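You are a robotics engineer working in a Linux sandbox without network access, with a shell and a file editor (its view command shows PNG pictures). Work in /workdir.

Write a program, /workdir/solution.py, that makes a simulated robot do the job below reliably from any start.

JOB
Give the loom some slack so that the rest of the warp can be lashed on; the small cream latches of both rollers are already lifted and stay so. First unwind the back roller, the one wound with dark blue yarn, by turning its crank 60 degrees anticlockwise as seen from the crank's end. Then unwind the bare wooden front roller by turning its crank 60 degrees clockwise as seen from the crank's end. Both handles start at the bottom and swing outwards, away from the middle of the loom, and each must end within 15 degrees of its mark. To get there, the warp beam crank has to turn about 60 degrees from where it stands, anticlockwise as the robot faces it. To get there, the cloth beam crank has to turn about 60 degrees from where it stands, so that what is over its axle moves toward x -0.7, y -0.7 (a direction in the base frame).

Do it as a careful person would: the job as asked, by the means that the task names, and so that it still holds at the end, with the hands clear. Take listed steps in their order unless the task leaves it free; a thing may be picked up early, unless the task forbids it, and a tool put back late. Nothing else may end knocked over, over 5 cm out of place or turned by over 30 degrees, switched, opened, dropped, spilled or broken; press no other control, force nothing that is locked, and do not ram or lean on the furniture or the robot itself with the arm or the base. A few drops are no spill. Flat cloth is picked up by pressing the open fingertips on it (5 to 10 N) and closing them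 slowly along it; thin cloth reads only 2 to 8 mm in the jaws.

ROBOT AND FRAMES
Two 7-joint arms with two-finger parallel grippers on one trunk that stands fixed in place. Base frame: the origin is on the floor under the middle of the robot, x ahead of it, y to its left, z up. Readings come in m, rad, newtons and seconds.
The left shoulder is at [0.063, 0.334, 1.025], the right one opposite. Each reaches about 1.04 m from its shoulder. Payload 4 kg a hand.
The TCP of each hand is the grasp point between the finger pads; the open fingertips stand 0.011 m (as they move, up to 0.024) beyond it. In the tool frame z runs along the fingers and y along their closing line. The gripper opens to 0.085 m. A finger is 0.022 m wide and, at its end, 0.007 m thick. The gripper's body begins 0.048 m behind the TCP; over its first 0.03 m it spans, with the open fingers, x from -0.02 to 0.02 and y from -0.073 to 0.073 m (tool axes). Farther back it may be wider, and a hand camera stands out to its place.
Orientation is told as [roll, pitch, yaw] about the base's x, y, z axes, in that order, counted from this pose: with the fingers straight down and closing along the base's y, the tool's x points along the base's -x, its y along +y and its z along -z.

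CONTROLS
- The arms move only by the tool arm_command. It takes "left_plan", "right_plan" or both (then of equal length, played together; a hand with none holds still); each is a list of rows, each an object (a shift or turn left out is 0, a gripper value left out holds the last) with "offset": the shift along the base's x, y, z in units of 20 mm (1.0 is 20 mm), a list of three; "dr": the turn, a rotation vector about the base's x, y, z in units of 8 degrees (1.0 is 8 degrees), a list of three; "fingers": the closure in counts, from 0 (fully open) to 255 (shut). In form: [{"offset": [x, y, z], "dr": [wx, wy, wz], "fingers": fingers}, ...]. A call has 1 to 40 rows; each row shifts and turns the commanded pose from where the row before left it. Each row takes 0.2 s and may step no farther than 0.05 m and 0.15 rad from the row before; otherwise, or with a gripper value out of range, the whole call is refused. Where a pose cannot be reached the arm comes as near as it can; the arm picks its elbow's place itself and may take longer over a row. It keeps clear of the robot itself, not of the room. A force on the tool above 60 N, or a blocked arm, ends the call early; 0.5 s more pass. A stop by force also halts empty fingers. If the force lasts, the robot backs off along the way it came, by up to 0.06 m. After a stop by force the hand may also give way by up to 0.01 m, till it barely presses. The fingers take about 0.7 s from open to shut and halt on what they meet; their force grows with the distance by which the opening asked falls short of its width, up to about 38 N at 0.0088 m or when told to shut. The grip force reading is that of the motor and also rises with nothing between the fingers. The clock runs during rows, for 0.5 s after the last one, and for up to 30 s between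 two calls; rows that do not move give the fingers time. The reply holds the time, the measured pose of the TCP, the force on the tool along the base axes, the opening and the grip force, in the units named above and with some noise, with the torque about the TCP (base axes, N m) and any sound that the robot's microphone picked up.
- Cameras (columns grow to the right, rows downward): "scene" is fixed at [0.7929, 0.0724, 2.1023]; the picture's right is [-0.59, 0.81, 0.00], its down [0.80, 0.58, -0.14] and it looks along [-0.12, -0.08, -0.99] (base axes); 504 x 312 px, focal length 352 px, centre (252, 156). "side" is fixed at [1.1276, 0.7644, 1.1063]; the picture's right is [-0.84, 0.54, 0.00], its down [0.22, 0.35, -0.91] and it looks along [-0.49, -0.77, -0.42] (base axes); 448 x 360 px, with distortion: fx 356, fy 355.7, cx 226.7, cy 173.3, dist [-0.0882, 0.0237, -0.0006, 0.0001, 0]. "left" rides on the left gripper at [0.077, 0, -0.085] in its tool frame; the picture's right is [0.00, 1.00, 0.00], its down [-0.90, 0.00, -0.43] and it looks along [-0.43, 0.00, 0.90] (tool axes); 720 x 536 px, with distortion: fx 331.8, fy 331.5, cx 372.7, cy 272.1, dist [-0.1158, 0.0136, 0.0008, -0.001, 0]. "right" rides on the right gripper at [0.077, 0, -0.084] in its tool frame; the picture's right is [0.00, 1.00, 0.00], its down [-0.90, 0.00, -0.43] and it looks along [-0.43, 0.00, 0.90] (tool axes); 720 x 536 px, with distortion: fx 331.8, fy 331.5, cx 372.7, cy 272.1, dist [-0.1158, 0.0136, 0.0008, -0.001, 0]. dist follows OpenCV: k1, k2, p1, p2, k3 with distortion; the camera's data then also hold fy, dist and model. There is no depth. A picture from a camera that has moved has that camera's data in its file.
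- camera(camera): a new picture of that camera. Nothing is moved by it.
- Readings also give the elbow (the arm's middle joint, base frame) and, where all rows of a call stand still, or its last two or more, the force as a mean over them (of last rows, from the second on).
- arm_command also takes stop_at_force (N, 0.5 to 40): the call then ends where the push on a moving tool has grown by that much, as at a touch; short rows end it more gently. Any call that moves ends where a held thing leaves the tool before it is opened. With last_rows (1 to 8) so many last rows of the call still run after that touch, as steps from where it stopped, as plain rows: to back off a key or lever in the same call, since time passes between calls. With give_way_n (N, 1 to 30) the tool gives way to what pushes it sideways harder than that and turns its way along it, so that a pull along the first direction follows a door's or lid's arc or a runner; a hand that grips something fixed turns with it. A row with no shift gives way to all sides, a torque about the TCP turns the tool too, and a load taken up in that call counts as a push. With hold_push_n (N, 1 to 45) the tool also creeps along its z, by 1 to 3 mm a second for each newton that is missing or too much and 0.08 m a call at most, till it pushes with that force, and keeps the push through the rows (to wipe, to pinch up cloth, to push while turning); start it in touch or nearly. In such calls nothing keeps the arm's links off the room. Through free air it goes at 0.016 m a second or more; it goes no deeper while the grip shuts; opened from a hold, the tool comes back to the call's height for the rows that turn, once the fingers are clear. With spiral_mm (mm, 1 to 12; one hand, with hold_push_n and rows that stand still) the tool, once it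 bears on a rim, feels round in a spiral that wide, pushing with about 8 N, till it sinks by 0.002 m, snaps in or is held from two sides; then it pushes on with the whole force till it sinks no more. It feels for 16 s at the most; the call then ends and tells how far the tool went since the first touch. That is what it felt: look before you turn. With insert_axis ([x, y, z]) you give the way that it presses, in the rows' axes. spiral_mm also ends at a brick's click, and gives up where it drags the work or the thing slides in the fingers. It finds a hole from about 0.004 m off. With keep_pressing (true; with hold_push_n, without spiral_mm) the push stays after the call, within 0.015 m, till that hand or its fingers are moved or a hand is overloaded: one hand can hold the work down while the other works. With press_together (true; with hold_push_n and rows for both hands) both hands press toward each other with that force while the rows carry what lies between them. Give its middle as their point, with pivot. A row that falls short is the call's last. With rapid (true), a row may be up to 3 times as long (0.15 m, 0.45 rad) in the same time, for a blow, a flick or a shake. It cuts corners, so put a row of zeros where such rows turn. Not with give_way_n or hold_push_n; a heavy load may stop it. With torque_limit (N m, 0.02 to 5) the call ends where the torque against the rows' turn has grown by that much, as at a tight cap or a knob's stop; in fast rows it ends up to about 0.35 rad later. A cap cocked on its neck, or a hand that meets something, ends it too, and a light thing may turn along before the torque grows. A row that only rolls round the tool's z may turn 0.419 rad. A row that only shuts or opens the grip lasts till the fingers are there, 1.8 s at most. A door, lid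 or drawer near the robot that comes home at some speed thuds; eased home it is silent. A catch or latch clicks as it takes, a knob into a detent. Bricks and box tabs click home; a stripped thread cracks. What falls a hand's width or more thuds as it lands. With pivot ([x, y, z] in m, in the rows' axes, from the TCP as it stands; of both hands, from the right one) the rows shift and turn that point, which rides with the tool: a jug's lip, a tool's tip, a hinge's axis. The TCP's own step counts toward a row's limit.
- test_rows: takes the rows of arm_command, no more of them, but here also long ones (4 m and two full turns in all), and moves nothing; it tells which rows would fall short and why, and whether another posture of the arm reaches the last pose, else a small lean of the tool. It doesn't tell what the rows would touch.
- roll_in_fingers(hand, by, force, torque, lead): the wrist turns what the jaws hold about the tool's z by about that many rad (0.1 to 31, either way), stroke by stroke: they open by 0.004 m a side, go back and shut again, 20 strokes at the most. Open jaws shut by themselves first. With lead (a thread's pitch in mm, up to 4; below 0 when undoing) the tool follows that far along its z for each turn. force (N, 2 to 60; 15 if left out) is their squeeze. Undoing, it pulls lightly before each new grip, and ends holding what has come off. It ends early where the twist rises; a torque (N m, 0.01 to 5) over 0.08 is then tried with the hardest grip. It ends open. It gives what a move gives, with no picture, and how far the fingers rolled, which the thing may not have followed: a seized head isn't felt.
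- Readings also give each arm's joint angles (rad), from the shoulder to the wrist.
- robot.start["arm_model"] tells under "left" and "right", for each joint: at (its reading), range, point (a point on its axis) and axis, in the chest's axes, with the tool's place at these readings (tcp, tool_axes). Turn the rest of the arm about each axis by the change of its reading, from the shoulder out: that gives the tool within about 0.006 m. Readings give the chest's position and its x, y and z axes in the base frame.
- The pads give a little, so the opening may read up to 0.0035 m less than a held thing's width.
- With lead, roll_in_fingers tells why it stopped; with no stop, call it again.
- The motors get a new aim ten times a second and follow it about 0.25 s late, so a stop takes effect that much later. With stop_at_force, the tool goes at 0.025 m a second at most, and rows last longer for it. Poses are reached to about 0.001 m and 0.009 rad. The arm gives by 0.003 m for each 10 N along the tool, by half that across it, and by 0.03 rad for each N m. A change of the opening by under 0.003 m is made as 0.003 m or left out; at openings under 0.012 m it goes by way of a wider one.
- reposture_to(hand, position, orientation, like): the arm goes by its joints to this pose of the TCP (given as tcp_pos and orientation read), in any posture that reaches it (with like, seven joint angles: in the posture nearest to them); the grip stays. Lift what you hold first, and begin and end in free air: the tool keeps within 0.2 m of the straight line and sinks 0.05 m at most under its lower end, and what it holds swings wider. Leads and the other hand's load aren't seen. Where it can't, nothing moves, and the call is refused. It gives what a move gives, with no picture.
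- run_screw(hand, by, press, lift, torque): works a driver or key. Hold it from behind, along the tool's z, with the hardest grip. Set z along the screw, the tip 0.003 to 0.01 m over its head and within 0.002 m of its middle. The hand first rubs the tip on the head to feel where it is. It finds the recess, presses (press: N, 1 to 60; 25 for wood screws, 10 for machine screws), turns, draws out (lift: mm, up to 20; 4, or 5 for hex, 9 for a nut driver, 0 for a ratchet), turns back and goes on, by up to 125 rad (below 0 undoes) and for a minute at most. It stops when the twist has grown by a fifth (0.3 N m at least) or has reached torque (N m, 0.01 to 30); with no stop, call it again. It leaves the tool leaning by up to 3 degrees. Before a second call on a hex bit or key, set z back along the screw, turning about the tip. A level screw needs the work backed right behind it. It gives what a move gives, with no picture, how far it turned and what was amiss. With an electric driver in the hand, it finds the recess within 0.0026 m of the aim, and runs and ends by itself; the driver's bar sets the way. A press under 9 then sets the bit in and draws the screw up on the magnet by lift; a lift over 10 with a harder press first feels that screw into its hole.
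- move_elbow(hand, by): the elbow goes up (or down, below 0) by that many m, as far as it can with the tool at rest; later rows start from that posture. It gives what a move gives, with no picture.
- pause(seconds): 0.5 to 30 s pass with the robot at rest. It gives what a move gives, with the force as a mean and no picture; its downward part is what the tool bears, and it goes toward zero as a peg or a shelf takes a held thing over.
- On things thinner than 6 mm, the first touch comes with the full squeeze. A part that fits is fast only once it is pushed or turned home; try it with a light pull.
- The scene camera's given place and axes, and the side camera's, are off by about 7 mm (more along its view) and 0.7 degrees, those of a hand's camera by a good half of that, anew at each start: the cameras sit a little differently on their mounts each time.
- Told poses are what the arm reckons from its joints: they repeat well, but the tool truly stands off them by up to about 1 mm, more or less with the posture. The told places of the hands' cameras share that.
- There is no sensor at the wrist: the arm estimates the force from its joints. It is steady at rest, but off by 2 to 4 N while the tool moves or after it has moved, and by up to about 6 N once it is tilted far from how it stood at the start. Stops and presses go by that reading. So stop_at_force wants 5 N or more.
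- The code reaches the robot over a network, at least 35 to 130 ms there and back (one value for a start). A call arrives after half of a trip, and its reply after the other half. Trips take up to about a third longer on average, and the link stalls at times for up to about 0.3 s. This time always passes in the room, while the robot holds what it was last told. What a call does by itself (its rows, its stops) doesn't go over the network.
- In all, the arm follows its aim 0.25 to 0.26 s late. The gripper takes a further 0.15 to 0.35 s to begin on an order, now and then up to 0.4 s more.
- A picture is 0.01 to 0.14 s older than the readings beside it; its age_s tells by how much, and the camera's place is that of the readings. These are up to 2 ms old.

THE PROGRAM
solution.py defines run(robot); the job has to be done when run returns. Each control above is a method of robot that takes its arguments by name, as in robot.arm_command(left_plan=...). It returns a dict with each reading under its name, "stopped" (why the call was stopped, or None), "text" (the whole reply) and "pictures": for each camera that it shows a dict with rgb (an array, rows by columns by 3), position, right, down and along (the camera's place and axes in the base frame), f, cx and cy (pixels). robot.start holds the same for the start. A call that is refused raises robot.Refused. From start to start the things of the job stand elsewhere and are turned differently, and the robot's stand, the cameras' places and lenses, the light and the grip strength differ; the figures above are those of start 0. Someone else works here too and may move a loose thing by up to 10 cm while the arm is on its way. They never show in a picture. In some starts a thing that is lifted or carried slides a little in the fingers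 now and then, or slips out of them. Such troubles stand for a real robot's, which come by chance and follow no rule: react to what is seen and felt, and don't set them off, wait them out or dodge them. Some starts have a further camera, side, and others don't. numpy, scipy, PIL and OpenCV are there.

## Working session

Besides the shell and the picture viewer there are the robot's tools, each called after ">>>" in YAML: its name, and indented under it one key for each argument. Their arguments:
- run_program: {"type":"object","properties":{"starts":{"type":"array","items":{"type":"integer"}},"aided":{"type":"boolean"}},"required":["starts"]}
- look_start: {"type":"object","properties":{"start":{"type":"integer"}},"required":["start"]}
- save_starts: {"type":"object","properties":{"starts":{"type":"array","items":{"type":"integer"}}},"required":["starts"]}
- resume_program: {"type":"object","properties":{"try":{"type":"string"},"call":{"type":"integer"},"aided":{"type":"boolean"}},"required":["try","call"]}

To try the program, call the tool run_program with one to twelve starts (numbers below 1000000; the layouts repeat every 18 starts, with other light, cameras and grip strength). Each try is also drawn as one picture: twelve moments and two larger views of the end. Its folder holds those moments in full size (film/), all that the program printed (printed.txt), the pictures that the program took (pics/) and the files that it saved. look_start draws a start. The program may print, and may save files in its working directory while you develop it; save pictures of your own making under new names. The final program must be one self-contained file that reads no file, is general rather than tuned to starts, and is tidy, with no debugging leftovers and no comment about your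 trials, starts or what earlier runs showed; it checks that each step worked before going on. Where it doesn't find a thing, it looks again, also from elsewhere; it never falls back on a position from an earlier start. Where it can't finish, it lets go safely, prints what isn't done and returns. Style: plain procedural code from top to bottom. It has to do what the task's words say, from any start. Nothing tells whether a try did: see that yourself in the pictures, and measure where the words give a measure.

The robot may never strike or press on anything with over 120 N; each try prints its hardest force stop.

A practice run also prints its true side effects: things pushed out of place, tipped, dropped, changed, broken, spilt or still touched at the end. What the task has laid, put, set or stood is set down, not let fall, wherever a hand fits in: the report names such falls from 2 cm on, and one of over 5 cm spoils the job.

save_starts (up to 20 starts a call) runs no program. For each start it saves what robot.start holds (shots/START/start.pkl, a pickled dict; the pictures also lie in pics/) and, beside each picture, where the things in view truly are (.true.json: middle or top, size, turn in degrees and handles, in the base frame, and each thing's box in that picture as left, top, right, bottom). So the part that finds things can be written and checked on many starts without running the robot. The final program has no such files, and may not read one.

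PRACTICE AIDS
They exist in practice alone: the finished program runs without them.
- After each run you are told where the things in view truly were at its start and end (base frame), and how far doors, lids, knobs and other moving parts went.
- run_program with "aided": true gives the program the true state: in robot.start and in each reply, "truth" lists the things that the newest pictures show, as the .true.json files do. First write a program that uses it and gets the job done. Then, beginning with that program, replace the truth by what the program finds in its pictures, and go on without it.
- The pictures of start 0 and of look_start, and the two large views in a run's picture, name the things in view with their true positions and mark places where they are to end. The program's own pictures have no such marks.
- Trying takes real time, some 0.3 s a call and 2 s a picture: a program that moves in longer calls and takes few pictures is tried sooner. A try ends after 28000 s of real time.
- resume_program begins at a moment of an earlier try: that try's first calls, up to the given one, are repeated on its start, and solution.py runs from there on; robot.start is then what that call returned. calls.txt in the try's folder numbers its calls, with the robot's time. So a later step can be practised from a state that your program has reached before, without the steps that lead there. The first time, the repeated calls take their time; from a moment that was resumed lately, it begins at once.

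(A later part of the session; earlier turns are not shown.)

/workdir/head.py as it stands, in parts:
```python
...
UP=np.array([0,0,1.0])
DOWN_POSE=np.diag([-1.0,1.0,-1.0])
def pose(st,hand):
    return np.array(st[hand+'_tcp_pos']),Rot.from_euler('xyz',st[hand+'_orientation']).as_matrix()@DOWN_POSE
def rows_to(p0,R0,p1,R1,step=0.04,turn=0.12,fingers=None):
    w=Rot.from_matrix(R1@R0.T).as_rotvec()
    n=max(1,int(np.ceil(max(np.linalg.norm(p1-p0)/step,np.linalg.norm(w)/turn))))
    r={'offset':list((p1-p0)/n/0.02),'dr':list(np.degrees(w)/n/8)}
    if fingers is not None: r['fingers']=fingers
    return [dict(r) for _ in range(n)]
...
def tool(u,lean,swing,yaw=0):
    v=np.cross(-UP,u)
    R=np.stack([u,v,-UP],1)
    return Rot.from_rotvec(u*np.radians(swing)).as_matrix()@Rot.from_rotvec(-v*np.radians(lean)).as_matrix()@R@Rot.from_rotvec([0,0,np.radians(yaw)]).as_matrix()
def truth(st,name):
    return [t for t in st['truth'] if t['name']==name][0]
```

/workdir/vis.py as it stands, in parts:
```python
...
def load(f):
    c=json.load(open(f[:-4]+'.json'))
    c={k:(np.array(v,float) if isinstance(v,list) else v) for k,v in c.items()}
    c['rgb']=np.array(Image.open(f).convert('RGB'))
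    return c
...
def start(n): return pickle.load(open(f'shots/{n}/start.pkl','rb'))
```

View /workdir/m0.png

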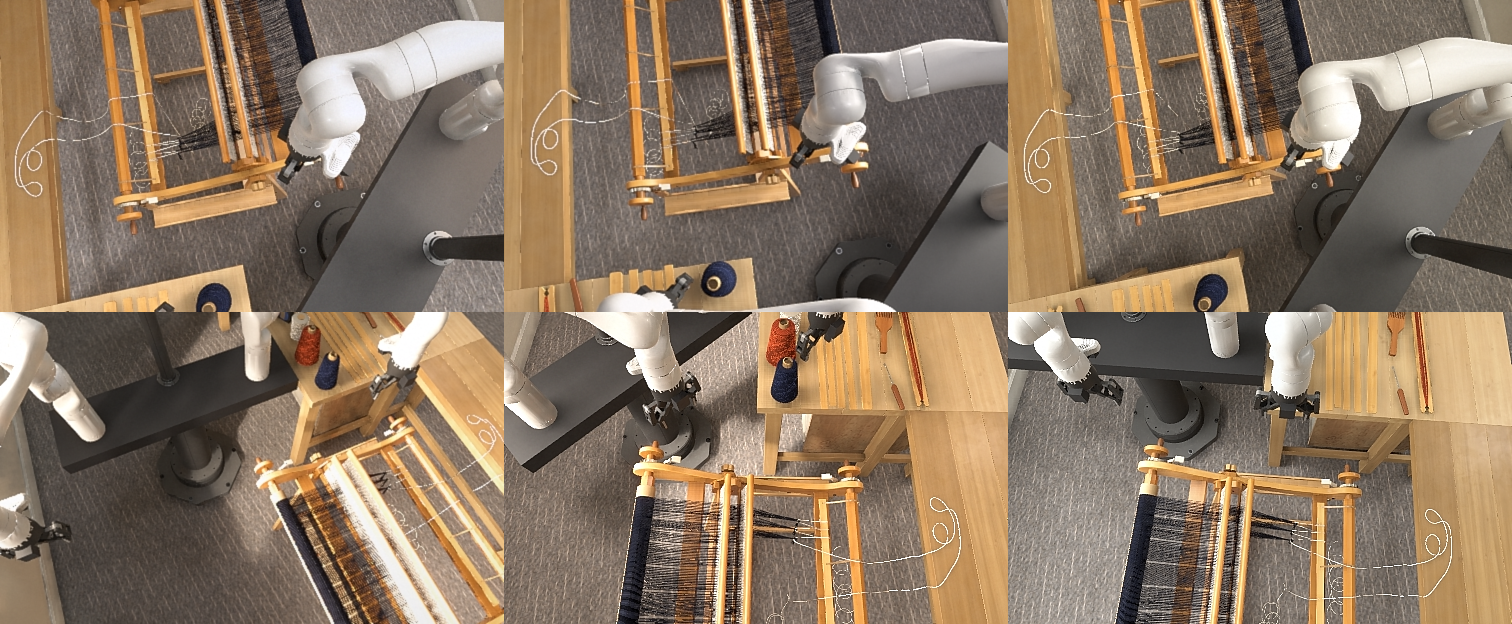

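```bash
cd /workdir; cp head.py solution.py; cat >> solution.py <<'E'
import json
def rot(axis,deg): return Rot.from_rotvec(np.asarray(axis,float)*np.radians(deg)).as_matrix()
def shoulder(robot,hand): return np.array(robot.start['arm_model'][hand]['point'][0][:2]+[0])+robot.start['chest position']
def mv(robot,st,hand,p,R,step=0.04,fingers=None,**kw):
    rows=rows_to(*pose(st,hand),p,R,step=step,fingers=fingers)+[{}]
    st=robot.arm_command(**{hand+'_plan':rows},**kw)
    q,Q=pose(st,hand)
    print(' mv',hand,p.round(3),'err %.1f mm %.1f deg'%(1000*np.linalg.norm(q-p),np.degrees(Rot.from_matrix(Q@R.T).magnitude())),st['stopped'],'q',st[hand+'_joint angles'],'el',st[hand+'_elbow'])
    return st
def carry(robot,st,hand,p,R):
    d=p-0.31*R[:,2]-shoulder(robot,hand); az=np.arctan2(d[1],d[0])
    rel=np.arctan2(R[1,0],R[0,0])-az
    m=1 if hand=='left' else -1
    like=[-m*az,0.4,0,1.6,0,1.1,-m*((rel+np.pi)%(2*np.pi)-np.pi)]
    st=robot.reposture_to(hand=hand,position=list(p),orientation=list(Rot.from_matrix(R@DOWN_POSE).as_euler('xyz')),like=like)
    print(' carry',hand,p.round(3),np.round(like,2),st[hand+'_joint angles'],st['time'],st['stopped'],np.linalg.norm(pose(st,hand)[0]-p))
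    return st
def park(robot,st,hand,az,r):
    m=1 if hand=='left' else -1
    p,R=pose(st,hand)
    if p[2]<1.0: st=mv(robot,st,hand,np.array([p[0],p[1],1.03]),R)
    q=shoulder(robot,hand)+rot(UP,m*az)@[r,0,0]; q[2]=1.08
    return carry(robot,st,hand,q,rot(UP,m*az-60)@DOWN_POSE)
def choose(robot,c,u,sg):
    opts=[]
    for hand in ('left','right'):
        for mid in range(-30,31,5):
            ds=[]
            for s,back in ((mid-15,0),(mid+15,0),(mid-15,0.09),(mid+15,0.09),(mid,0.17),(mid,1.02-c[2])):
                R=tool(u,10,s); w=c+0.026*u-0.02*UP-(0.31+back)*R[:,2]-shoulder(robot,hand); ds.append(np.linalg.norm(w))
            d=c-shoulder(robot,hand); d[2]=0
            facing=np.degrees(np.arccos(-d@u/np.linalg.norm(d)))
            cost=abs(mid)+max(0,35-facing)+5000*(max(0,max(ds)-0.70)+max(0,0.3-min(ds)))
            opts.append((cost,hand,mid,min(ds),max(ds),facing))
    print(sorted(opts)[:3])
    return sorted(opts)[0][1:3]
def run(robot):
    st=robot.start
    T={n:truth(robot.start,n) for n in ('warp beam crank','cloth beam crank')}
    u=-np.array(T['warp beam crank']['axis'],float); u/=np.linalg.norm(u)
    v=np.cross(-UP,u)
    rng=np.random.default_rng(int(st['left_tcp_pos'][0]*1e4))
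    for hand in ('left','right'): st=park(robot,st,hand,12,0.30)
    log=[]
    def shot(cam,name,tag):
        r=robot.camera(camera=cam)
        log.append(dict(pic=r['pictures'][cam],name=name,tag=tag,c=c if name else None,u=u,now=truth(r,name)['now'] if name else None,pose=pose(st,cam) if name else None))
    shot('scene',None,'scene')
    for name,sg in (('warp beam crank',1),('cloth beam crank',-1)):
        c=np.array(T[name]['handles'][0])-0.024*u+0.024*UP
        hand,mid=choose(robot,c,u,sg)
        other='left' if hand=='right' else 'right'
        if np.linalg.norm((pose(st,other)[0]-c)[:2])<0.4: st=park(robot,st,other,65,0.40)
        R=tool(u,10,mid)
        st=carry(robot,st,hand,c+np.append(rng.uniform(-.03,.03,2),0)+R[:,2]*(1.02-c[2])/R[2,2],R)
        st=robot.arm_command(**{hand+'_plan':[{'fingers':110}]})
        shot(hand,name,'far')
        eye=c-0.145*R[:,2]
        sign=-np.sign(st[hand+'_joint angles'][6])*(1 if hand=='left' else -1)
        for roll in (90,45,0):
            st=mv(robot,st,hand,eye,R@rot(UP,sign*roll)); shot(hand,name,'roll%d'%roll)
        a=0
        for k in range(2):
            h=c+0.026*u-0.024*rot(u,a)@UP
            G=tool(u,10,mid-15*sg)
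            st=mv(robot,st,hand,h-0.09*G[:,2],G)
            st=mv(robot,st,hand,h,G,step=0.01,stop_at_force=12)
            st=robot.arm_command(**{hand+'_plan':[{'fingers':215}]})
            print('grip',st[hand+'_grip_width'],st[hand+'_finger_force'],st[hand+'_force'],truth(st,name)['now'])
            st=robot.arm_command(**{hand+'_plan':[{'dr':list(u*sg*3/8)}]*10+[{},{}]},pivot=list(c+0.026*u-pose(st,hand)[0]))
            a+=30*sg
            p,Q=pose(st,hand); d=p-c
            print('turned',np.degrees(np.arctan2(-d@v,-d[2])),np.degrees(Rot.from_matrix(Q@G.T).as_rotvec()@u),st[hand+'_force'],truth(st,name)['now'],st[hand+'_joint angles'],st[hand+'_elbow'],st['stopped'])
            st=robot.arm_command(**{hand+'_plan':[{'fingers':110}]})
            print('open',st[hand+'_grip_width'])
            st=mv(robot,st,hand,p-0.09*Q[:,2],Q,step=0.02)
            st=mv(robot,st,hand,eye,R); shot(hand,name,'check')
        st=mv(robot,st,hand,c+R[:,2]*(1.02-c[2])/R[2,2],R)
        st=park(robot,st,hand,12,0.30)
    pickle.dump(log,open('log.pkl','wb'))
E
```

```text
(no output)
```

>>> run_program:
  starts: [4,5,17,3,27]
  aided: true

```text
start 4: the program ran to its end; ended at 105 s after 59 calls; force stops 0; side effects: none; picture: runs/007_start4/film.png
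truly, at the start (base frame, m): warp beam crank middle [0.682, -0.435, 0.775], turned to -0.0 degrees (shut 0.0, open 360.0); cloth beam crank middle [1.083, -0.009, 0.665], turned to -0.0 degrees (shut 0.0, open 360.0); warp beam pawl middle [0.483, -0.14, 0.797], turned to 100.0 degrees (shut 0.0, open 100.0); cone of yarn middle [0.448, 0.337, 0.805], turned -65.0 degrees; warp bundle middle [0.673, -0.12, 0.744]; warp bundle middle [0.69, -0.142, 0.74]; warp bundle middle [0.71, -0.161, 0.731]; cone of yarn middle [0.342, 0.429, 0.805], turned -65.0 degrees; warp bundle middle [0.709, -0.202, 0.714]; marker thread middle [0.693, -0.075, 0.678]; warp bundle middle [0.731, -0.223, 0.712]; warp bundle middle [0.752, -0.244, 0.713]; marker thread middle [0.647, -0.114, 0.625]; warp bundle middle [0.773, -0.266, 0.714]; threading hook middle [0.67, 0.616, 0.724], turned 147.0 degrees; warp bundle middle [0.797, -0.284, 0.706]
truly, at the end (base frame, m): warp beam crank middle [0.682, -0.435, 0.775], turned to -61.2 degrees (shut 0.0, open 360.0); cloth beam crank middle [1.083, -0.008, 0.665], turned to -61.8 degrees (shut 0.0, open 360.0); cone of yarn middle [0.342, 0.429, 0.805], turned -65.0 degrees; cone of yarn middle [0.448, 0.337, 0.805], turned -65.0 degrees; reel of cord middle [0.272, 0.542, 0.77], turned 135.0 degrees; warp beam pawl middle [0.483, -0.14, 0.797], turned to 100.0 degrees (shut 0.0, open 100.0); warp stick middle [0.373, 0.587, 0.721], turned 136.0 degrees; warp stick middle [0.387, 0.617, 0.721], turned 135.0 degrees; tape measure middle [0.186, 0.613, 0.753], turned 160.0 degrees; warp stick middle [0.413, 0.635, 0.721], turned 135.0 degrees
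truly, parts that move: warp beam crank turns from 0 (shut) to 360 (open) degrees: -0 at the start, -61.2 to -0 on the way, -61.2 at the end; cloth beam crank turns from 0 (shut) to 360 (open) degrees: -0 at the start, -61.8 to -0 on the way, -61.8 at the end; warp beam pawl turns from 0 (shut) to 100 (open) degrees: 100 at the start, 100 to 100 on the way, 100 at the end; cloth beam pawl turns from 0 (shut) to 100 (open) degrees: 100 at the start, 100 to 100 on the way, 100 at the end
, np.float64(0.6762919100559817), np.float64(39.16500528556942)), (30, 'left', -30, np.float64(0.5148226398277314), np.float64(0.6607281274909407), np.float64(39.16500528556942))]
 carry left [0.681 0.192 1.02 ] [ 0.33  0.4   0.    1.6   0.    1.1  -2.63] [0.382, 0.585, 0.099, 1.21, 0.195, 1.042, -2.704] 59.9 None 0.0005401861438559061
 mv left [0.771 0.235 0.799] err 0.7 mm 0.1 deg None q [0.122, 0.995, -0.187, 1.164, 0.536, 0.71, -1.318] el [0.4101, 0.2921, 1.255]
 mv left [0.771 0.235 0.799] err 1.1 mm 0.4 deg None q [0.197, 0.984, -0.03, 1.166, 0.333, 0.679, -1.979] el [0.4038, 0.2669, 1.2581]
 mv left [0.771 0.235 0.799] err 1.0 mm 0.2 deg None q [0.295, 0.986, 0.175, 1.173, 0.08, 0.654, -2.606] el [0.3979, 0.233, 1.256]
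 mv left [0.788 0.276 0.729] err 0.6 mm 0.2 deg None q [0.038, 1.204, -0.037, 0.84, -0.021, 0.913, -2.384] el [0.4529, 0.3209, 1.1761]
 mv left [0.805 0.27  0.641] err 0.5 mm 0.2 deg None q [0.052, 1.4, -0.019, 0.677, -0.04, 0.878, -2.379] el [0.4742, 0.314, 1.0958]
grip 0.0182 21.2 [-1.2, -0.2, 1.1] -1.0
turned -29.959549180574246 -30.106903500610397 [-4.1, -0.6, -1.2] -31.4 [0.452, 1.346, 0.49, 1.155, 0.056, 0.253, -2.787] [0.432, 0.1559, 1.116] None
open 0.0486
 mv left [0.766 0.254 0.716] err 0.6 mm 0.0 deg None q [0.585, 1.162, 0.559, 1.398, -0.052, 0.232, -2.7] el [0.3868, 0.122, 1.1891]
 mv left [0.771 0.235 0.799] err 1.0 mm 0.2 deg None q [0.354, 0.991, 0.304, 1.173, -0.099, 0.66, -2.482] el [0.3929, 0.213, 1.2529]
 mv left [0.797 0.284 0.733] err 1.6 mm 0.3 deg None q [0.08, 1.222, 0.134, 0.789, -0.215, 0.96, -2.288] el [0.4551, 0.3031, 1.168]
 mv left [0.813 0.279 0.644] err 0.6 mm 0.3 deg None q [0.07, 1.421, 0.101, 0.611, -0.192, 0.932, -2.314] el [0.476, 0.306, 1.0869]
grip 0.0179 20.9 [0.2, -0.1, 0.7] -31.8
turned -60.54571000006913 -30.276253687316757 [1.0, 0.8, -0.6] -61.8 [0.463, 1.347, 0.545, 1.141, -0.11, 0.274, -2.651] [0.4308, 0.1519, 1.1149] None
open 0.0486
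 mv left [0.773 0.259 0.726] err 0.8 mm 0.4 deg None q [0.579, 1.161, 0.579, 1.372, -0.12, 0.265, -2.639] el [0.3869, 0.1231, 1.1899]
 mv left [0.771 0.235 0.799] err 1.0 mm 0.4 deg None q [0.358, 0.993, 0.314, 1.175, -0.112, 0.66, -2.471] el [0.3927, 0.2109, 1.253]
 mv left [0.685 0.208 1.02 ] err 1.3 mm 0.3 deg None q [0.527, 0.59, 0.422, 1.241, -0.049, 1.007, -2.52] el [0.2669, 0.2159, 1.3731]
 carry left [0.353 0.392 1.08 ] [-0.21  0.4   0.    1.6   0.    1.1  -2.09] [-0.408, -0.017, -0.19, 1.766, -0.002, 1.393, -2.089] 105.4 None 0.00019187808345063985

start 5: the program ran to its end; ended at 109 s after 60 calls; force stops 0; side effects: none; picture: runs/007_start5/film.png
truly, at the start (base frame, m): warp beam crank middle [0.84, 0.175, 0.775], turned to -0.0 degrees (shut 0.0, open 360.0); cloth beam crank middle [0.822, 0.76, 0.665], turned to -0.0 degrees (shut 0.0, open 360.0); cone of yarn middle [0.138, 0.555, 0.805], turned -20.0 degrees; warp beam pawl middle [0.491, 0.242, 0.797], turned to 100.0 degrees (shut 0.0, open 100.0); cloth beam pawl middle [0.491, 0.693, 0.687], turned to 100.0 degrees (shut 0.0, open 100.0); warp bundle middle [0.611, 0.391, 0.744]; marker thread middle [0.593, 0.437, 0.678]; warp bundle middle [0.638, 0.388, 0.74]; cone of yarn middle [-0.002, 0.545, 0.805], turned -20.0 degrees; warp bundle middle [0.665, 0.388, 0.731]; apron tie middle [0.559, 0.738, 0.666]; knot tail middle [0.621, 0.599, 0.626]; knot tail middle [0.645, 0.591, 0.628]; warp bundle middle [0.694, 0.359, 0.714]
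truly, at the end (base frame, m): warp beam crank middle [0.84, 0.175, 0.775], turned to -61.2 degrees (shut 0.0, open 360.0); cloth beam crank middle [0.822, 0.76, 0.665], turned to -59.5 degrees (shut 0.0, open 360.0); warp beam pawl middle [0.491, 0.242, 0.797], turned to 100.0 degrees (shut 0.0, open 100.0); cone of yarn middle [0.138, 0.555, 0.805], turned -20.0 degrees; warp bundle middle [0.61, 0.401, 0.72]
truly, parts that move: warp beam crank turns from 0 (shut) to 360 (open) degrees: -0 at the start, -61.2 to -0 on the way, -61.2 at the end; cloth beam crank turns from 0 (shut) to 360 (open) degrees: -0 at the start, -59.5 to 0.2 on the way, -59.5 at the end; warp beam pawl turns from 0 (shut) to 100 (open) degrees: 100 at the start, 100 to 100 on the way, 100 at the end; cloth beam pawl turns from 0 (shut) to 100 (open) degrees: 100 at the start, 100 to 100 on the way, 100 at the end
0.5817049761313137), np.float64(47.508258890296815)), (5, 'left', 5, np.float64(0.46905773672596107), np.float64(0.6389474332633756), np.float64(47.508258890296815))]
 carry left [0.383 0.758 1.02 ] [-1.01  0.4   0.    1.6   0.    1.1  -2.13] [-0.916, 0.497, 0.157, 1.3, -0.236, 1.272, -2.025] 65.6 None 0.00034202942123084
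 mv left [0.429 0.76  0.808] err 1.0 mm 0.4 deg None q [-1.072, 0.806, -0.223, 1.504, 0.031, 0.74, -0.674] el [0.2001, 0.5991, 1.317]
 mv left [0.429 0.76  0.808] err 0.7 mm 0.2 deg None q [-0.942, 0.785, -0.003, 1.515, -0.202, 0.745, -1.272] el [0.231, 0.574, 1.3221]
 mv left [0.429 0.76  0.808] err 1.0 mm 0.1 deg None q [-0.826, 0.789, 0.195, 1.522, -0.405, 0.78, -1.904] el [0.259, 0.554, 1.321]
 mv left [0.412 0.783 0.727] err 0.9 mm 0.2 deg None q [-1.004, 1.077, 0.117, 1.204, -0.44, 1.058, -1.843] el [0.254, 0.646, 1.2241]
 mv left [0.428 0.76  0.641] err 1.3 mm 0.2 deg None q [-0.969, 1.206, 0.098, 1.227, -0.485, 0.902, -1.813] el [0.278, 0.657, 1.1739]
grip 0.0183 21.6 [-1.2, -1.1, 2.3] 0.2
turned -31.049657186622603 -30.244097901473488 [-0.6, -0.5, 1.6] -29.9 [-0.798, 1.054, 0.091, 1.721, -0.557, 0.061, -1.738] [0.312, 0.596, 1.2321] None
open 0.0493
 mv left [0.413 0.748 0.731] err 1.3 mm 0.1 deg None q [-0.723, 0.838, 0.185, 1.854, -0.565, 0.168, -1.747] el [0.291, 0.5419, 1.3049]
 mv left [0.429 0.76  0.808] err 1.3 mm 0.2 deg None q [-0.913, 0.787, 0.052, 1.513, -0.267, 0.757, -2.004] el [0.238, 0.5691, 1.3219]
 mv left [0.412 0.795 0.73 ] err 0.8 mm 0.3 deg None q [-1.065, 1.096, 0.01, 1.14, -0.326, 1.08, -1.911] el [0.2369, 0.6601, 1.2171]
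 mv left [0.428 0.772 0.644] err 0.5 mm 0.3 deg None q [-1.04, 1.222, -0.023, 1.169, -0.332, 0.915, -1.906] el [0.2549, 0.674, 1.169]
grip 0.0183 22.4 [-3.6, -0.6, 3.0] -29.9
turned -62.102728969052265 -29.961991051605647 [0.6, -0.8, 2.5] -59.5 [-0.817, 1.04, 0.086, 1.7, -0.358, 0.098, -1.923] [0.3049, 0.598, 1.237] None
open 0.0487
 mv left [0.413 0.757 0.74 ] err 0.3 mm 0.2 deg None q [-0.77, 0.826, 0.147, 1.824, -0.368, 0.199, -1.916] el [0.279, 0.5489, 1.3099]
 mv left [0.429 0.76  0.808] err 0.8 mm 0.5 deg None q [-0.866, 0.784, 0.126, 1.522, -0.337, 0.759, -1.957] el [0.2489, 0.5599, 1.3222]
 mv left [0.391 0.76  1.02 ] err 0.4 mm 0.6 deg None q [-0.89, 0.513, 0.19, 1.276, -0.257, 1.29, -2.021] el [0.186, 0.4951, 1.3909]
 carry left [0.353 0.392 1.08 ] [-0.21  0.4   0.    1.6   0.    1.1  -2.09] [-0.504, -0.016, -0.286, 1.765, -0.002, 1.391, -2.087] 109.4 None 0.00034091068777584424

start 17: the program ran to its end; ended at 110 s after 59 calls; force stops 0; side effects: none; picture: runs/007_start17/film.png
truly, at the start (base frame, m): warp beam crank middle [0.541, -0.293, 0.775], turned to -0.0 degrees (shut 0.0, open 360.0); cloth beam crank middle [0.942, 0.133, 0.665], turned to -0.0 degrees (shut 0.0, open 360.0); warp beam pawl middle [0.342, 0.001, 0.797], turned to 100.0 degrees (shut 0.0, open 100.0); warp bundle middle [0.532, 0.021, 0.744]; warp bundle middle [0.549, 0.0, 0.74]; warp bundle middle [0.568, -0.019, 0.731]; warp bundle middle [0.567, -0.06, 0.714]; warp bundle middle [0.59, -0.082, 0.712]; marker thread middle [0.552, 0.067, 0.678]; warp bundle middle [0.61, -0.103, 0.713]; marker thread middle [0.505, 0.027, 0.625]; warp bundle middle [0.631, -0.125, 0.714]; cone of yarn middle [0.357, 0.428, 0.805], turned -65.0 degrees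; warp bundle middle [0.656, -0.143, 0.706]; threading hook middle [0.579, 0.708, 0.724], turned 147.0 degrees; rear heddle middle [0.695, -0.153, 0.753], turned 135.0 degrees
truly, at the end (base frame, m): warp beam crank middle [0.541, -0.293, 0.775], turned to -59.7 degrees (shut 0.0, open 360.0); cloth beam crank middle [0.942, 0.133, 0.665], turned to -60.3 degrees (shut 0.0, open 360.0); cone of yarn middle [0.357, 0.428, 0.805], turned -65.0 degrees; cone of yarn middle [0.251, 0.52, 0.805], turned -65.0 degrees; reel of cord middle [0.18, 0.633, 0.77], turned 135.0 degrees
truly, parts that move: warp beam crank turns from 0 (shut) to 360 (open) degrees: -0 at the start, -59.7 to -0 on the way, -59.7 at the end; cloth beam crank turns from 0 (shut) to 360 (open) degrees: -0 at the start, -60.3 to -0 on the way, -60.3 at the end; warp beam pawl turns from 0 (shut) to 100 (open) degrees: 100 at the start, 100 to 100 on the way, 100 at the end; cloth beam pawl turns from 0 (shut) to 100 (open) degrees: 100 at the start, 100 to 100 on the way, 100 at the end
0.62887974415004), np.float64(50.78650257584906)), (5, 'left', 5, np.float64(0.5127950883843655), np.float64(0.6879201813865179), np.float64(50.78650257584906))]
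 carry left [0.626 0.466 1.02 ] [-0.32  0.4   0.    1.6   0.    1.1  -2.04] [-0.15, 0.628, 0.335, 1.091, -0.36, 1.396, -1.885] 63.9 None 0.0006557957951359276
 mv left [0.664 0.411 0.808] err 0.9 mm 0.4 deg None q [-0.241, 0.88, -0.059, 1.309, -0.134, 0.869, -0.494] el [0.3728, 0.4129, 1.2929]
 mv left [0.664 0.411 0.808] err 0.6 mm 0.2 deg None q [-0.134, 0.871, 0.141, 1.325, -0.335, 0.88, -1.145] el [0.3792, 0.3789, 1.295]
 mv left [0.664 0.411 0.808] err 0.7 mm 0.2 deg None q [-0.037, 0.887, 0.333, 1.328, -0.52, 0.927, -1.803] el [0.387, 0.3479, 1.289]
 mv left [0.669 0.439 0.727] err 0.5 mm 0.3 deg None q [-0.208, 1.19, 0.276, 0.935, -0.555, 1.257, -1.806] el [0.4421, 0.4159, 1.1791]
 mv left [0.664 0.411 0.641] err 0.3 mm 0.3 deg None q [-0.175, 1.304, 0.25, 0.979, -0.593, 1.098, -1.787] el [0.459, 0.406, 1.134]
grip 0.0185 21.9 [-1.5, -1.6, 3.0] -0.1
turned -29.172098079897975 -29.96196470212032 [-2.3, -0.4, -0.1] -30.0 [-0.023, 1.103, 0.195, 1.557, -0.691, 0.223, -1.6] [0.4361, 0.3439, 1.2131] None
open 0.0487
 mv left [0.644 0.415 0.73 ] err 0.9 mm 0.1 deg None q [0.038, 0.901, 0.278, 1.695, -0.668, 0.307, -1.621] el [0.3909, 0.3231, 1.285]
 mv left [0.664 0.411 0.808] err 0.5 mm 0.2 deg None q [-0.154, 0.873, 0.108, 1.321, -0.3, 0.88, -1.955] el [0.3782, 0.385, 1.295]
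 mv left [0.677 0.447 0.73 ] err 1.5 mm 0.3 deg None q [-0.302, 1.21, 0.065, 0.862, -0.354, 1.253, -1.904] el [0.4341, 0.4521, 1.173]
 mv left [0.672 0.42  0.644] err 0.7 mm 0.2 deg None q [-0.262, 1.316, 0.059, 0.913, -0.377, 1.094, -1.89] el [0.452, 0.4401, 1.1309]
grip 0.018 21.7 [-1.4, -1.0, 0.7] -29.9
turned -59.438311125828896 -30.303150482230077 [-4.1, -1.4, -4.1] -60.2 [-0.075, 1.087, 0.122, 1.539, -0.391, 0.215, -1.85] [0.4319, 0.363, 1.2199] None
open 0.0487
 mv left [0.65  0.42  0.739] err 0.3 mm 0.0 deg None q [-0.049, 0.881, 0.154, 1.672, -0.339, 0.291, -1.897] el [0.3852, 0.3509, 1.292]
 mv left [0.664 0.411 0.808] err 1.0 mm 0.3 deg None q [-0.161, 0.876, 0.096, 1.314, -0.286, 0.885, -1.965] el [0.379, 0.3871, 1.294]
 mv left [0.638 0.437 1.02 ] err 1.1 mm 0.3 deg None q [-0.188, 0.627, 0.155, 1.075, -0.251, 1.37, -1.998] el [0.3019, 0.3821, 1.3651]
 carry left [0.353 0.392 1.08 ] [-0.21  0.4   0.    1.6   0.    1.1  -2.09] [-0.48, -0.017, -0.257, 1.766, -0.007, 1.391, -2.079] 109.9 None 0.0002468229043370596

start 3: the program ran to its end; ended at 111 s after 60 calls; force stops 0; side effects: none; picture: runs/007_start3/film.png
truly, at the start (base frame, m): warp beam crank middle [0.79, 0.225, 0.775], turned to -0.0 degrees (shut 0.0, open 360.0); cloth beam crank middle [0.772, 0.81, 0.665], turned to -0.0 degrees (shut 0.0, open 360.0); warp beam pawl middle [0.441, 0.292, 0.797], turned to 100.0 degrees (shut 0.0, open 100.0); cone of yarn middle [0.085, 0.605, 0.805], turned -20.0 degrees; warp bundle middle [0.561, 0.441, 0.744]; warp bundle middle [0.588, 0.437, 0.74]; warp bundle middle [0.615, 0.438, 0.731]; cloth beam pawl middle [0.441, 0.742, 0.687], turned to 100.0 degrees (shut 0.0, open 100.0); marker thread middle [0.538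, 0.426, 0.625]; warp bundle middle [0.644, 0.408, 0.714]; cone of yarn middle [-0.055, 0.595, 0.805], turned -20.0 degrees; warp bundle middle [0.675, 0.409, 0.712]; knot tail middle [0.572, 0.649, 0.626]; knot tail middle [0.595, 0.641, 0.628]; apron tie middle [0.51, 0.788, 0.666]
truly, at the end (base frame, m): warp beam crank middle [0.79, 0.225, 0.775], turned to -59.2 degrees (shut 0.0, open 360.0); cloth beam crank middle [0.772, 0.81, 0.665], turned to -61.1 degrees (shut 0.0, open 360.0); warp beam pawl middle [0.441, 0.292, 0.797], turned to 100.0 degrees (shut 0.0, open 100.0); warp bundle middle [0.56, 0.451, 0.72]; warp bundle middle [0.587, 0.449, 0.72]; cone of yarn middle [0.085, 0.605, 0.805], turned -20.0 degrees
truly, parts that move: warp beam crank turns from 0 (shut) to 360 (open) degrees: -0 at the start, -59.2 to 0.2 on the way, -59.2 at the end; cloth beam crank turns from 0 (shut) to 360 (open) degrees: -0 at the start, -61.1 to -0 on the way, -61.1 at the end; warp beam pawl turns from 0 (shut) to 100 (open) degrees: 100 at the start, 100 to 100 on the way, 100 at the end; cloth beam pawl turns from 0 (shut) to 100 (open) degrees: 100 at the start, 100 to 100 on the way, 100 at the end
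21908406902428), np.float64(54.36420729915425)), (5, 'left', 5, np.float64(0.4809345834665714), np.float64(0.6631813291646197), np.float64(54.36420729915425))]
 carry left [0.358 0.815 1.02 ] [-1.1   0.4   0.    1.6   0.    1.1  -2.04] [-0.913, 0.599, 0.37, 1.155, -0.377, 1.375, -1.862] 66.7 None 0.0005789746188978879
 mv left [0.379 0.81  0.808] err 1.3 mm 0.2 deg None q [-1.087, 0.82, -0.033, 1.443, -0.18, 0.803, -0.38] el [0.1979, 0.6048, 1.312]
 mv left [0.379 0.81  0.808] err 1.5 mm 0.4 deg None q [-0.979, 0.812, 0.159, 1.457, -0.367, 0.824, -1.031] el [0.2259, 0.5872, 1.314]
 mv left [0.379 0.81  0.808] err 0.5 mm 0.3 deg None q [-0.869, 0.833, 0.36, 1.454, -0.559, 0.888, -1.677] el [0.2579, 0.5729, 1.306]
 mv left [0.362 0.833 0.727] err 0.5 mm 0.4 deg None q [-1.028, 1.131, 0.314, 1.098, -0.585, 1.19, -1.686] el [0.252, 0.6601, 1.2018]
 mv left [0.378 0.81  0.641] err 0.6 mm 0.3 deg None q [-1.005, 1.255, 0.279, 1.126, -0.634, 1.045, -1.646] el [0.2701, 0.6709, 1.1539]
grip 0.0185 22.8 [0.3, 0.1, 2.0] -0.8
turned -30.221838267062353 -30.080213342819594 [1.7, -3.5, 2.4] -31.3 [-0.951, 1.065, 0.084, 1.682, -0.763, 0.11, -1.388] [0.2699, 0.6329, 1.2279] None
open 0.0488
 mv left [0.362 0.799 0.73 ] err 0.7 mm 0.0 deg None q [-0.876, 0.852, 0.195, 1.817, -0.75, 0.222, -1.417] el [0.2588, 0.5769, 1.301]
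 mv left [0.379 0.81  0.808] err 1.4 mm 0.4 deg None q [-0.983, 0.813, 0.152, 1.456, -0.363, 0.822, -1.82] el [0.2248, 0.588, 1.313]
 mv left [0.362 0.845 0.73 ] err 1.2 mm 0.4 deg None q [-1.126, 1.148, 0.122, 1.014, -0.401, 1.201, -1.789] el [0.2199, 0.6789, 1.1968]
 mv left [0.378 0.822 0.644] err 0.2 mm 0.3 deg None q [-1.093, 1.26, 0.108, 1.065, -0.438, 1.037, -1.761] el [0.2401, 0.6881, 1.1531]
grip 0.0185 22.9 [0.2, 0.4, 0.4] -31.3
turned -60.99358409772997 -30.06961160465121 [2.5, -2.2, 1.0] -61.0 [-0.977, 1.051, 0.058, 1.66, -0.478, 0.129, -1.656] [0.2598, 0.6362, 1.2328] None
open 0.0488
 mv left [0.363 0.807 0.739] err 0.6 mm 0.0 deg None q [-0.932, 0.836, 0.127, 1.789, -0.482, 0.229, -1.663] el [0.242, 0.584, 1.3061]
 mv left [0.379 0.81  0.808] err 0.3 mm 0.3 deg None q [-1.018, 0.817, 0.089, 1.445, -0.298, 0.826, -1.868] el [0.2168, 0.594, 1.313]
 mv left [0.341 0.81  1.02 ] err 0.9 mm 0.1 deg None q [-1.051, 0.552, 0.145, 1.206, -0.244, 1.323, -1.916] el [0.1649, 0.525, 1.3829]
 carry left [0.353 0.392 1.08 ] [-0.21  0.4   0.    1.6   0.    1.1  -2.09] [-0.536, -0.016, -0.318, 1.765, -0.002, 1.391, -2.086] 111.0 None 0.0003682702746230475

start 27: the program ran to its end; ended at 105 s after 59 calls; force stops 0; side effects: none; picture: runs/007_start27/film.png
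truly, at the start (base frame, m): warp beam crank middle [0.682, -0.364, 0.775], turned to -0.0 degrees (shut 0.0, open 360.0); cloth beam crank middle [1.083, 0.062, 0.665], turned to -0.0 degrees (shut 0.0, open 360.0); warp beam pawl middle [0.483, -0.07, 0.797], turned to 100.0 degrees (shut 0.0, open 100.0); cone of yarn middle [0.504, 0.351, 0.805], turned -65.0 degrees; warp bundle middle [0.673, -0.049, 0.744]; cone of yarn middle [0.398, 0.443, 0.805], turned -65.0 degrees; warp bundle middle [0.69, -0.071, 0.74]; warp bundle middle [0.71, -0.09, 0.731]; warp bundle middle [0.709, -0.131, 0.714]; threading hook middle [0.726, 0.631, 0.724], turned 147.0 degrees; warp stick middle [0.429, 0.602, 0.721], turned 136.0 degrees; warp stick middle [0.469, 0.65, 0.721], turned 135.0 degrees; warp stick middle [0.495, 0.668, 0.721], turned 135.0 degrees; warp stick middle [0.443, 0.632, 0.721], turned 135.0 degrees; warp bundle middle [0.731, -0.152, 0.712]; pick-up stick middle [0.538, 0.704, 0.722], turned 133.0 degrees
truly, at the end (base frame, m): warp beam crank middle [0.682, -0.364, 0.775], turned to -59.8 degrees (shut 0.0, open 360.0); cloth beam crank middle [1.083, 0.062, 0.665], turned to -59.2 degrees (shut 0.0, open 360.0); cone of yarn middle [0.398, 0.443, 0.805], turned -65.0 degrees; cone of yarn middle [0.504, 0.351, 0.805], turned -65.0 degrees; reel of cord middle [0.327, 0.556, 0.77], turned 135.0 degrees; tape measure middle [0.243, 0.628, 0.753], turned 160.0 degrees; warp stick middle [0.429, 0.602, 0.721], turned 136.0 degrees; warp stick middle [0.443, 0.632, 0.721], turned 135.0 degrees; warp beam pawl middle [0.483, -0.07, 0.797], turned to 100.0 degrees (shut 0.0, open 100.0)
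truly, parts that move: warp beam crank turns from 0 (shut) to 360 (open) degrees: -0 at the start, -59.8 to -0 on the way, -59.8 at the end; cloth beam crank turns from 0 (shut) to 360 (open) degrees: -0 at the start, -59.2 to 1.3 on the way, -59.2 at the end; warp beam pawl turns from 0 (shut) to 100 (open) degrees: 100 at the start, 100 to 100 on the way, 100 at the end; cloth beam pawl turns from 0 (shut) to 100 (open) degrees: 100 at the start, 100 to 100 on the way, 100 at the end
, np.float64(0.6737874296260683), np.float64(44.38644963461419)), (30, 'left', -30, np.float64(0.49062146330747936), np.float64(0.6562107596177043), np.float64(44.38644963461419))]
 carry left [0.691 0.285 1.02 ] [ 0.16  0.4   0.    1.6   0.    1.1  -2.45] [0.211, 0.552, 0.105, 1.264, 0.127, 0.981, -2.51] 60.9 None 0.00013084271762212814
 mv left [0.771 0.305 0.799] err 1.2 mm 0.1 deg None q [-0.003, 0.977, -0.209, 1.211, 0.534, 0.665, -1.213] el [0.4079, 0.3368, 1.2611]
 mv left [0.771 0.305 0.799] err 1.1 mm 0.2 deg None q [0.094, 0.958, -0.01, 1.222, 0.283, 0.621, -1.841] el [0.403, 0.3031, 1.267]
 mv left [0.771 0.305 0.799] err 0.3 mm 0.3 deg None q [0.178, 0.958, 0.159, 1.234, 0.045, 0.593, -2.466] el [0.3999, 0.2751, 1.2658]
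 mv left [0.788 0.346 0.729] err 1.2 mm 0.1 deg None q [-0.061, 1.201, -0.017, 0.848, -0.073, 0.911, -2.253] el [0.4512, 0.36, 1.1771]
 mv left [0.805 0.34  0.641] err 0.5 mm 0.1 deg None q [-0.045, 1.393, 0.0, 0.695, -0.091, 0.873, -2.251] el [0.4729, 0.354, 1.1]
grip 0.0183 18.3 [-0.7, 2.5, 0.3] 1.3
turned -29.055845056568565 -29.757128732533566 [-1.8, 1.4, -0.6] -27.7 [0.328, 1.319, 0.449, 1.211, 0.012, 0.168, -2.632] [0.448, 0.204, 1.1271] None
open 0.0488
 mv left [0.766 0.324 0.717] err 0.5 mm 0.3 deg None q [0.435, 1.124, 0.489, 1.456, -0.005, 0.145, -2.613] el [0.4079, 0.1751, 1.2041]
 mv left [0.771 0.305 0.799] err 0.5 mm 0.2 deg None q [0.188, 0.96, 0.183, 1.23, 0.012, 0.6, -2.447] el [0.4, 0.2702, 1.2651]
 mv left [0.797 0.354 0.733] err 0.5 mm 0.4 deg None q [-0.066, 1.229, 0.009, 0.77, -0.105, 0.97, -2.225] el [0.4549, 0.3609, 1.1661]
 mv left [0.813 0.349 0.644] err 1.3 mm 0.4 deg None q [-0.052, 1.421, 0.024, 0.611, -0.124, 0.934, -2.234] el [0.4751, 0.357, 1.0869]
grip 0.0183 17.7 [-0.9, 0.2, -0.1] -28.9
turned -60.627122315166915 -29.84216696020036 [-3.3, 2.4, 0.3] -59.2 [0.316, 1.311, 0.456, 1.199, -0.058, 0.182, -2.555] [0.449, 0.209, 1.1302] None
open 0.0488
 mv left [0.772 0.331 0.726] err 0.5 mm 0.2 deg None q [0.421, 1.114, 0.494, 1.45, -0.073, 0.145, -2.536] el [0.4079, 0.1812, 1.2078]
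 mv left [0.771 0.305 0.799] err 0.8 mm 0.4 deg None q [0.201, 0.96, 0.202, 1.232, -0.012, 0.597, -2.431] el [0.4, 0.267, 1.2649]
 mv left [0.685 0.278 1.02 ] err 0.7 mm 0.1 deg None q [0.309, 0.543, 0.244, 1.29, 0.04, 0.969, -2.461] el [0.2701, 0.2688, 1.3841]
 carry left [0.353 0.393 1.08 ] [-0.21  0.4   0.    1.6   0.    1.1  -2.09] [-0.469, -0.019, -0.248, 1.768, -0.007, 1.389, -2.077] 104.6 None 0.0004070297813882927
```

```bash
cd /workdir; for s in 4 17 3; do grep -E "carry|turned|^\[" runs/007_start$s/printed.txt | head -7 | cut -c1-170; done; cat runs/007*/printed.txt | grep " mv" | awk '{for(i=1;i<=NF;i++) if($i=="err") print $(i+1)}' | sort -n | tail -3; ls runs/007_start4; python3 - <<'E'
import pickle
from PIL import Image
W=Image.new('RGB',(300*6,300*4))
for r,s in enumerate((4,17)):
    L=pickle.load(open(f'runs/007_start{s}/log.pkl','rb'))[1:]
    for j,e in enumerate(L):
        W.paste(Image.fromarray(e['pic']['rgb'][60:360,222:522]),((j%6)*300,(j//6+2*r)*300))
W.save('m0.png')
E
```

```text
 carry left [0.353 0.392 1.08 ] [-0.21  0.4   0.    1.6   0.    1.1  -2.09] [-0.405, -0.017, -0.182, 1.766, -0.009, 1.393, -2.08] 4.8 None 0.0006391070029478748
 carry right [ 0.353 -0.392  1.08 ] [-0.21  0.4   0.    1.6   0.    1.1   2.09] [-0.553, -0.012, -0.333, 1.761, -0.003, 1.395, 2.105] 8.3 None 0.00036678234276658856
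[(5, 'right', 5, np.float64(0.31773427970728935), np.float64(0.511285276511934), np.float64(70.71082995833231)), (10, 'right', 10, np.float64(0.34407085456292474), np.flo
 carry right [ 0.393 -0.143  1.02 ] [0.66 0.4  0.   1.6  0.   1.1  1.71] [0.763, 0.248, 0.134, 1.679, 0.161, 1.285, 1.684] 12.6 None 0.0006684656736711937
turned 29.258415383663962 30.266885022212975 [2.7, 3.9, 0.4] -30.0 [0.576, 0.827, -0.159, 1.803, 0.415, 0.908, 1.361] [0.322, -0.1659, 1.3099] None
turned 60.503791503433455 29.59690005069326 [1.4, 2.7, 1.6] -61.2 [0.41, 0.831, -0.407, 1.84, 0.604, 0.969, 1.185] [0.346, -0.212, 1.3098] None
 carry right [ 0.353 -0.392  1.08 ] [-0.21  0.4   0.    1.6   0.    1.1   2.09] [-0.456, -0.014, -0.234, 1.765, -0.003, 1.393, 2.105] 56.9 None 0.0005072363113960176
 carry left [0.353 0.392 1.08 ] [-0.21  0.4   0.    1.6   0.    1.1  -2.09] [-0.468, -0.019, -0.248, 1.768, -0.005, 1.388, -2.084] 4.3 None 0.00032415450184771557
 carry right [ 0.353 -0.392  1.08 ] [-0.21  0.4   0.    1.6   0.    1.1   2.09] [-0.463, -0.017, -0.239, 1.765, -0.007, 1.393, 2.108] 9.6 None 0.00045926195804284534
[(0, 'right', 0, np.float64(0.3250299102680786), np.float64(0.5086689889553065), np.float64(101.06024367825539)), (5, 'right', -5, np.float64(0.3021004980305957), np.floa
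 carry right [0.263 0.033 1.02 ] [1.18 0.4  0.   1.6  0.   1.1  1.18] [1.262, 0.326, 0.124, 1.564, 0.122, 1.318, 1.175] 14.8 None 0.0005622440926694229
turned 30.656149220796767 29.806399661519734 [0.1, 3.2, -0.9] -30.9 [0.997, 0.803, -0.183, 1.82, 0.272, 0.85, 1.026] [0.2278, -0.0799, 1.3179] None
turned 59.91050802312902 29.566827111636556 [-0.1, -0.4, 2.7] -59.7 [0.909, 0.796, -0.328, 1.845, 0.394, 0.88, 0.902] [0.248, -0.098, 1.321] None
 carry right [ 0.353 -0.392  1.08 ] [-0.21  0.4   0.    1.6   0.    1.1   2.09] [-0.288, -0.021, -0.075, 1.772, 0.0, 1.391, 2.101] 61.4 None 0.0005899462113558625
 carry left [0.353 0.392 1.08 ] [-0.21  0.4   0.    1.6   0.    1.1  -2.09] [-0.29, -0.021, -0.077, 1.768, 0.0, 1.395, -2.089] 4.6 None 0.0006775358758662499
 carry right [ 0.353 -0.392  1.08 ] [-0.21  0.4   0.    1.6   0.    1.1   2.09] [-0.463, -0.019, -0.244, 1.768, -0.002, 1.391, 2.103] 9.8 None 0.0006023190426383772
[(5, 'right', -5, np.float64(0.4985005403181576), np.float64(0.6814601149191135), np.float64(58.201087175705574)), (10, 'right', -10, np.float64(0.4694249971582472), np.f
 carry left [0.229 0.693 1.08 ] [-1.13  0.4   0.    1.6   0.    1.1  -2.09] [-1.086, 0.215, 0.07, 1.504, -0.017, 1.426, -2.075] 12.7 None 0.0005464239130919806
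 carry right [0.383 0.216 1.02 ] [1.09 0.4  0.   1.6  0.   1.1  2.03] [1.216, 0.707, 0.295, 0.944, -0.093, 1.346, 2.143] 17.7 None 0.0003750355336096094
turned 30.40673178110073 29.933737732641905 [-0.2, -0.2, 0.3] -30.0 [1.293, 1.127, 0.356, 0.984, -0.096, 1.138, 2.079] [0.1701, 0.0349, 1.2031] None
turned 61.69924423399367 29.64990746439435 [-1.3, -2.0, 1.5] -59.2 [1.326, 1.103, 0.44, 1.033, -0.176, 1.126, 2.135] [0.1569, 0.0339, 1.2118] None
1.6
1.6
1.6
calls.txt
film
film.png
log.pkl
pics
printed.txt
solution.py
```

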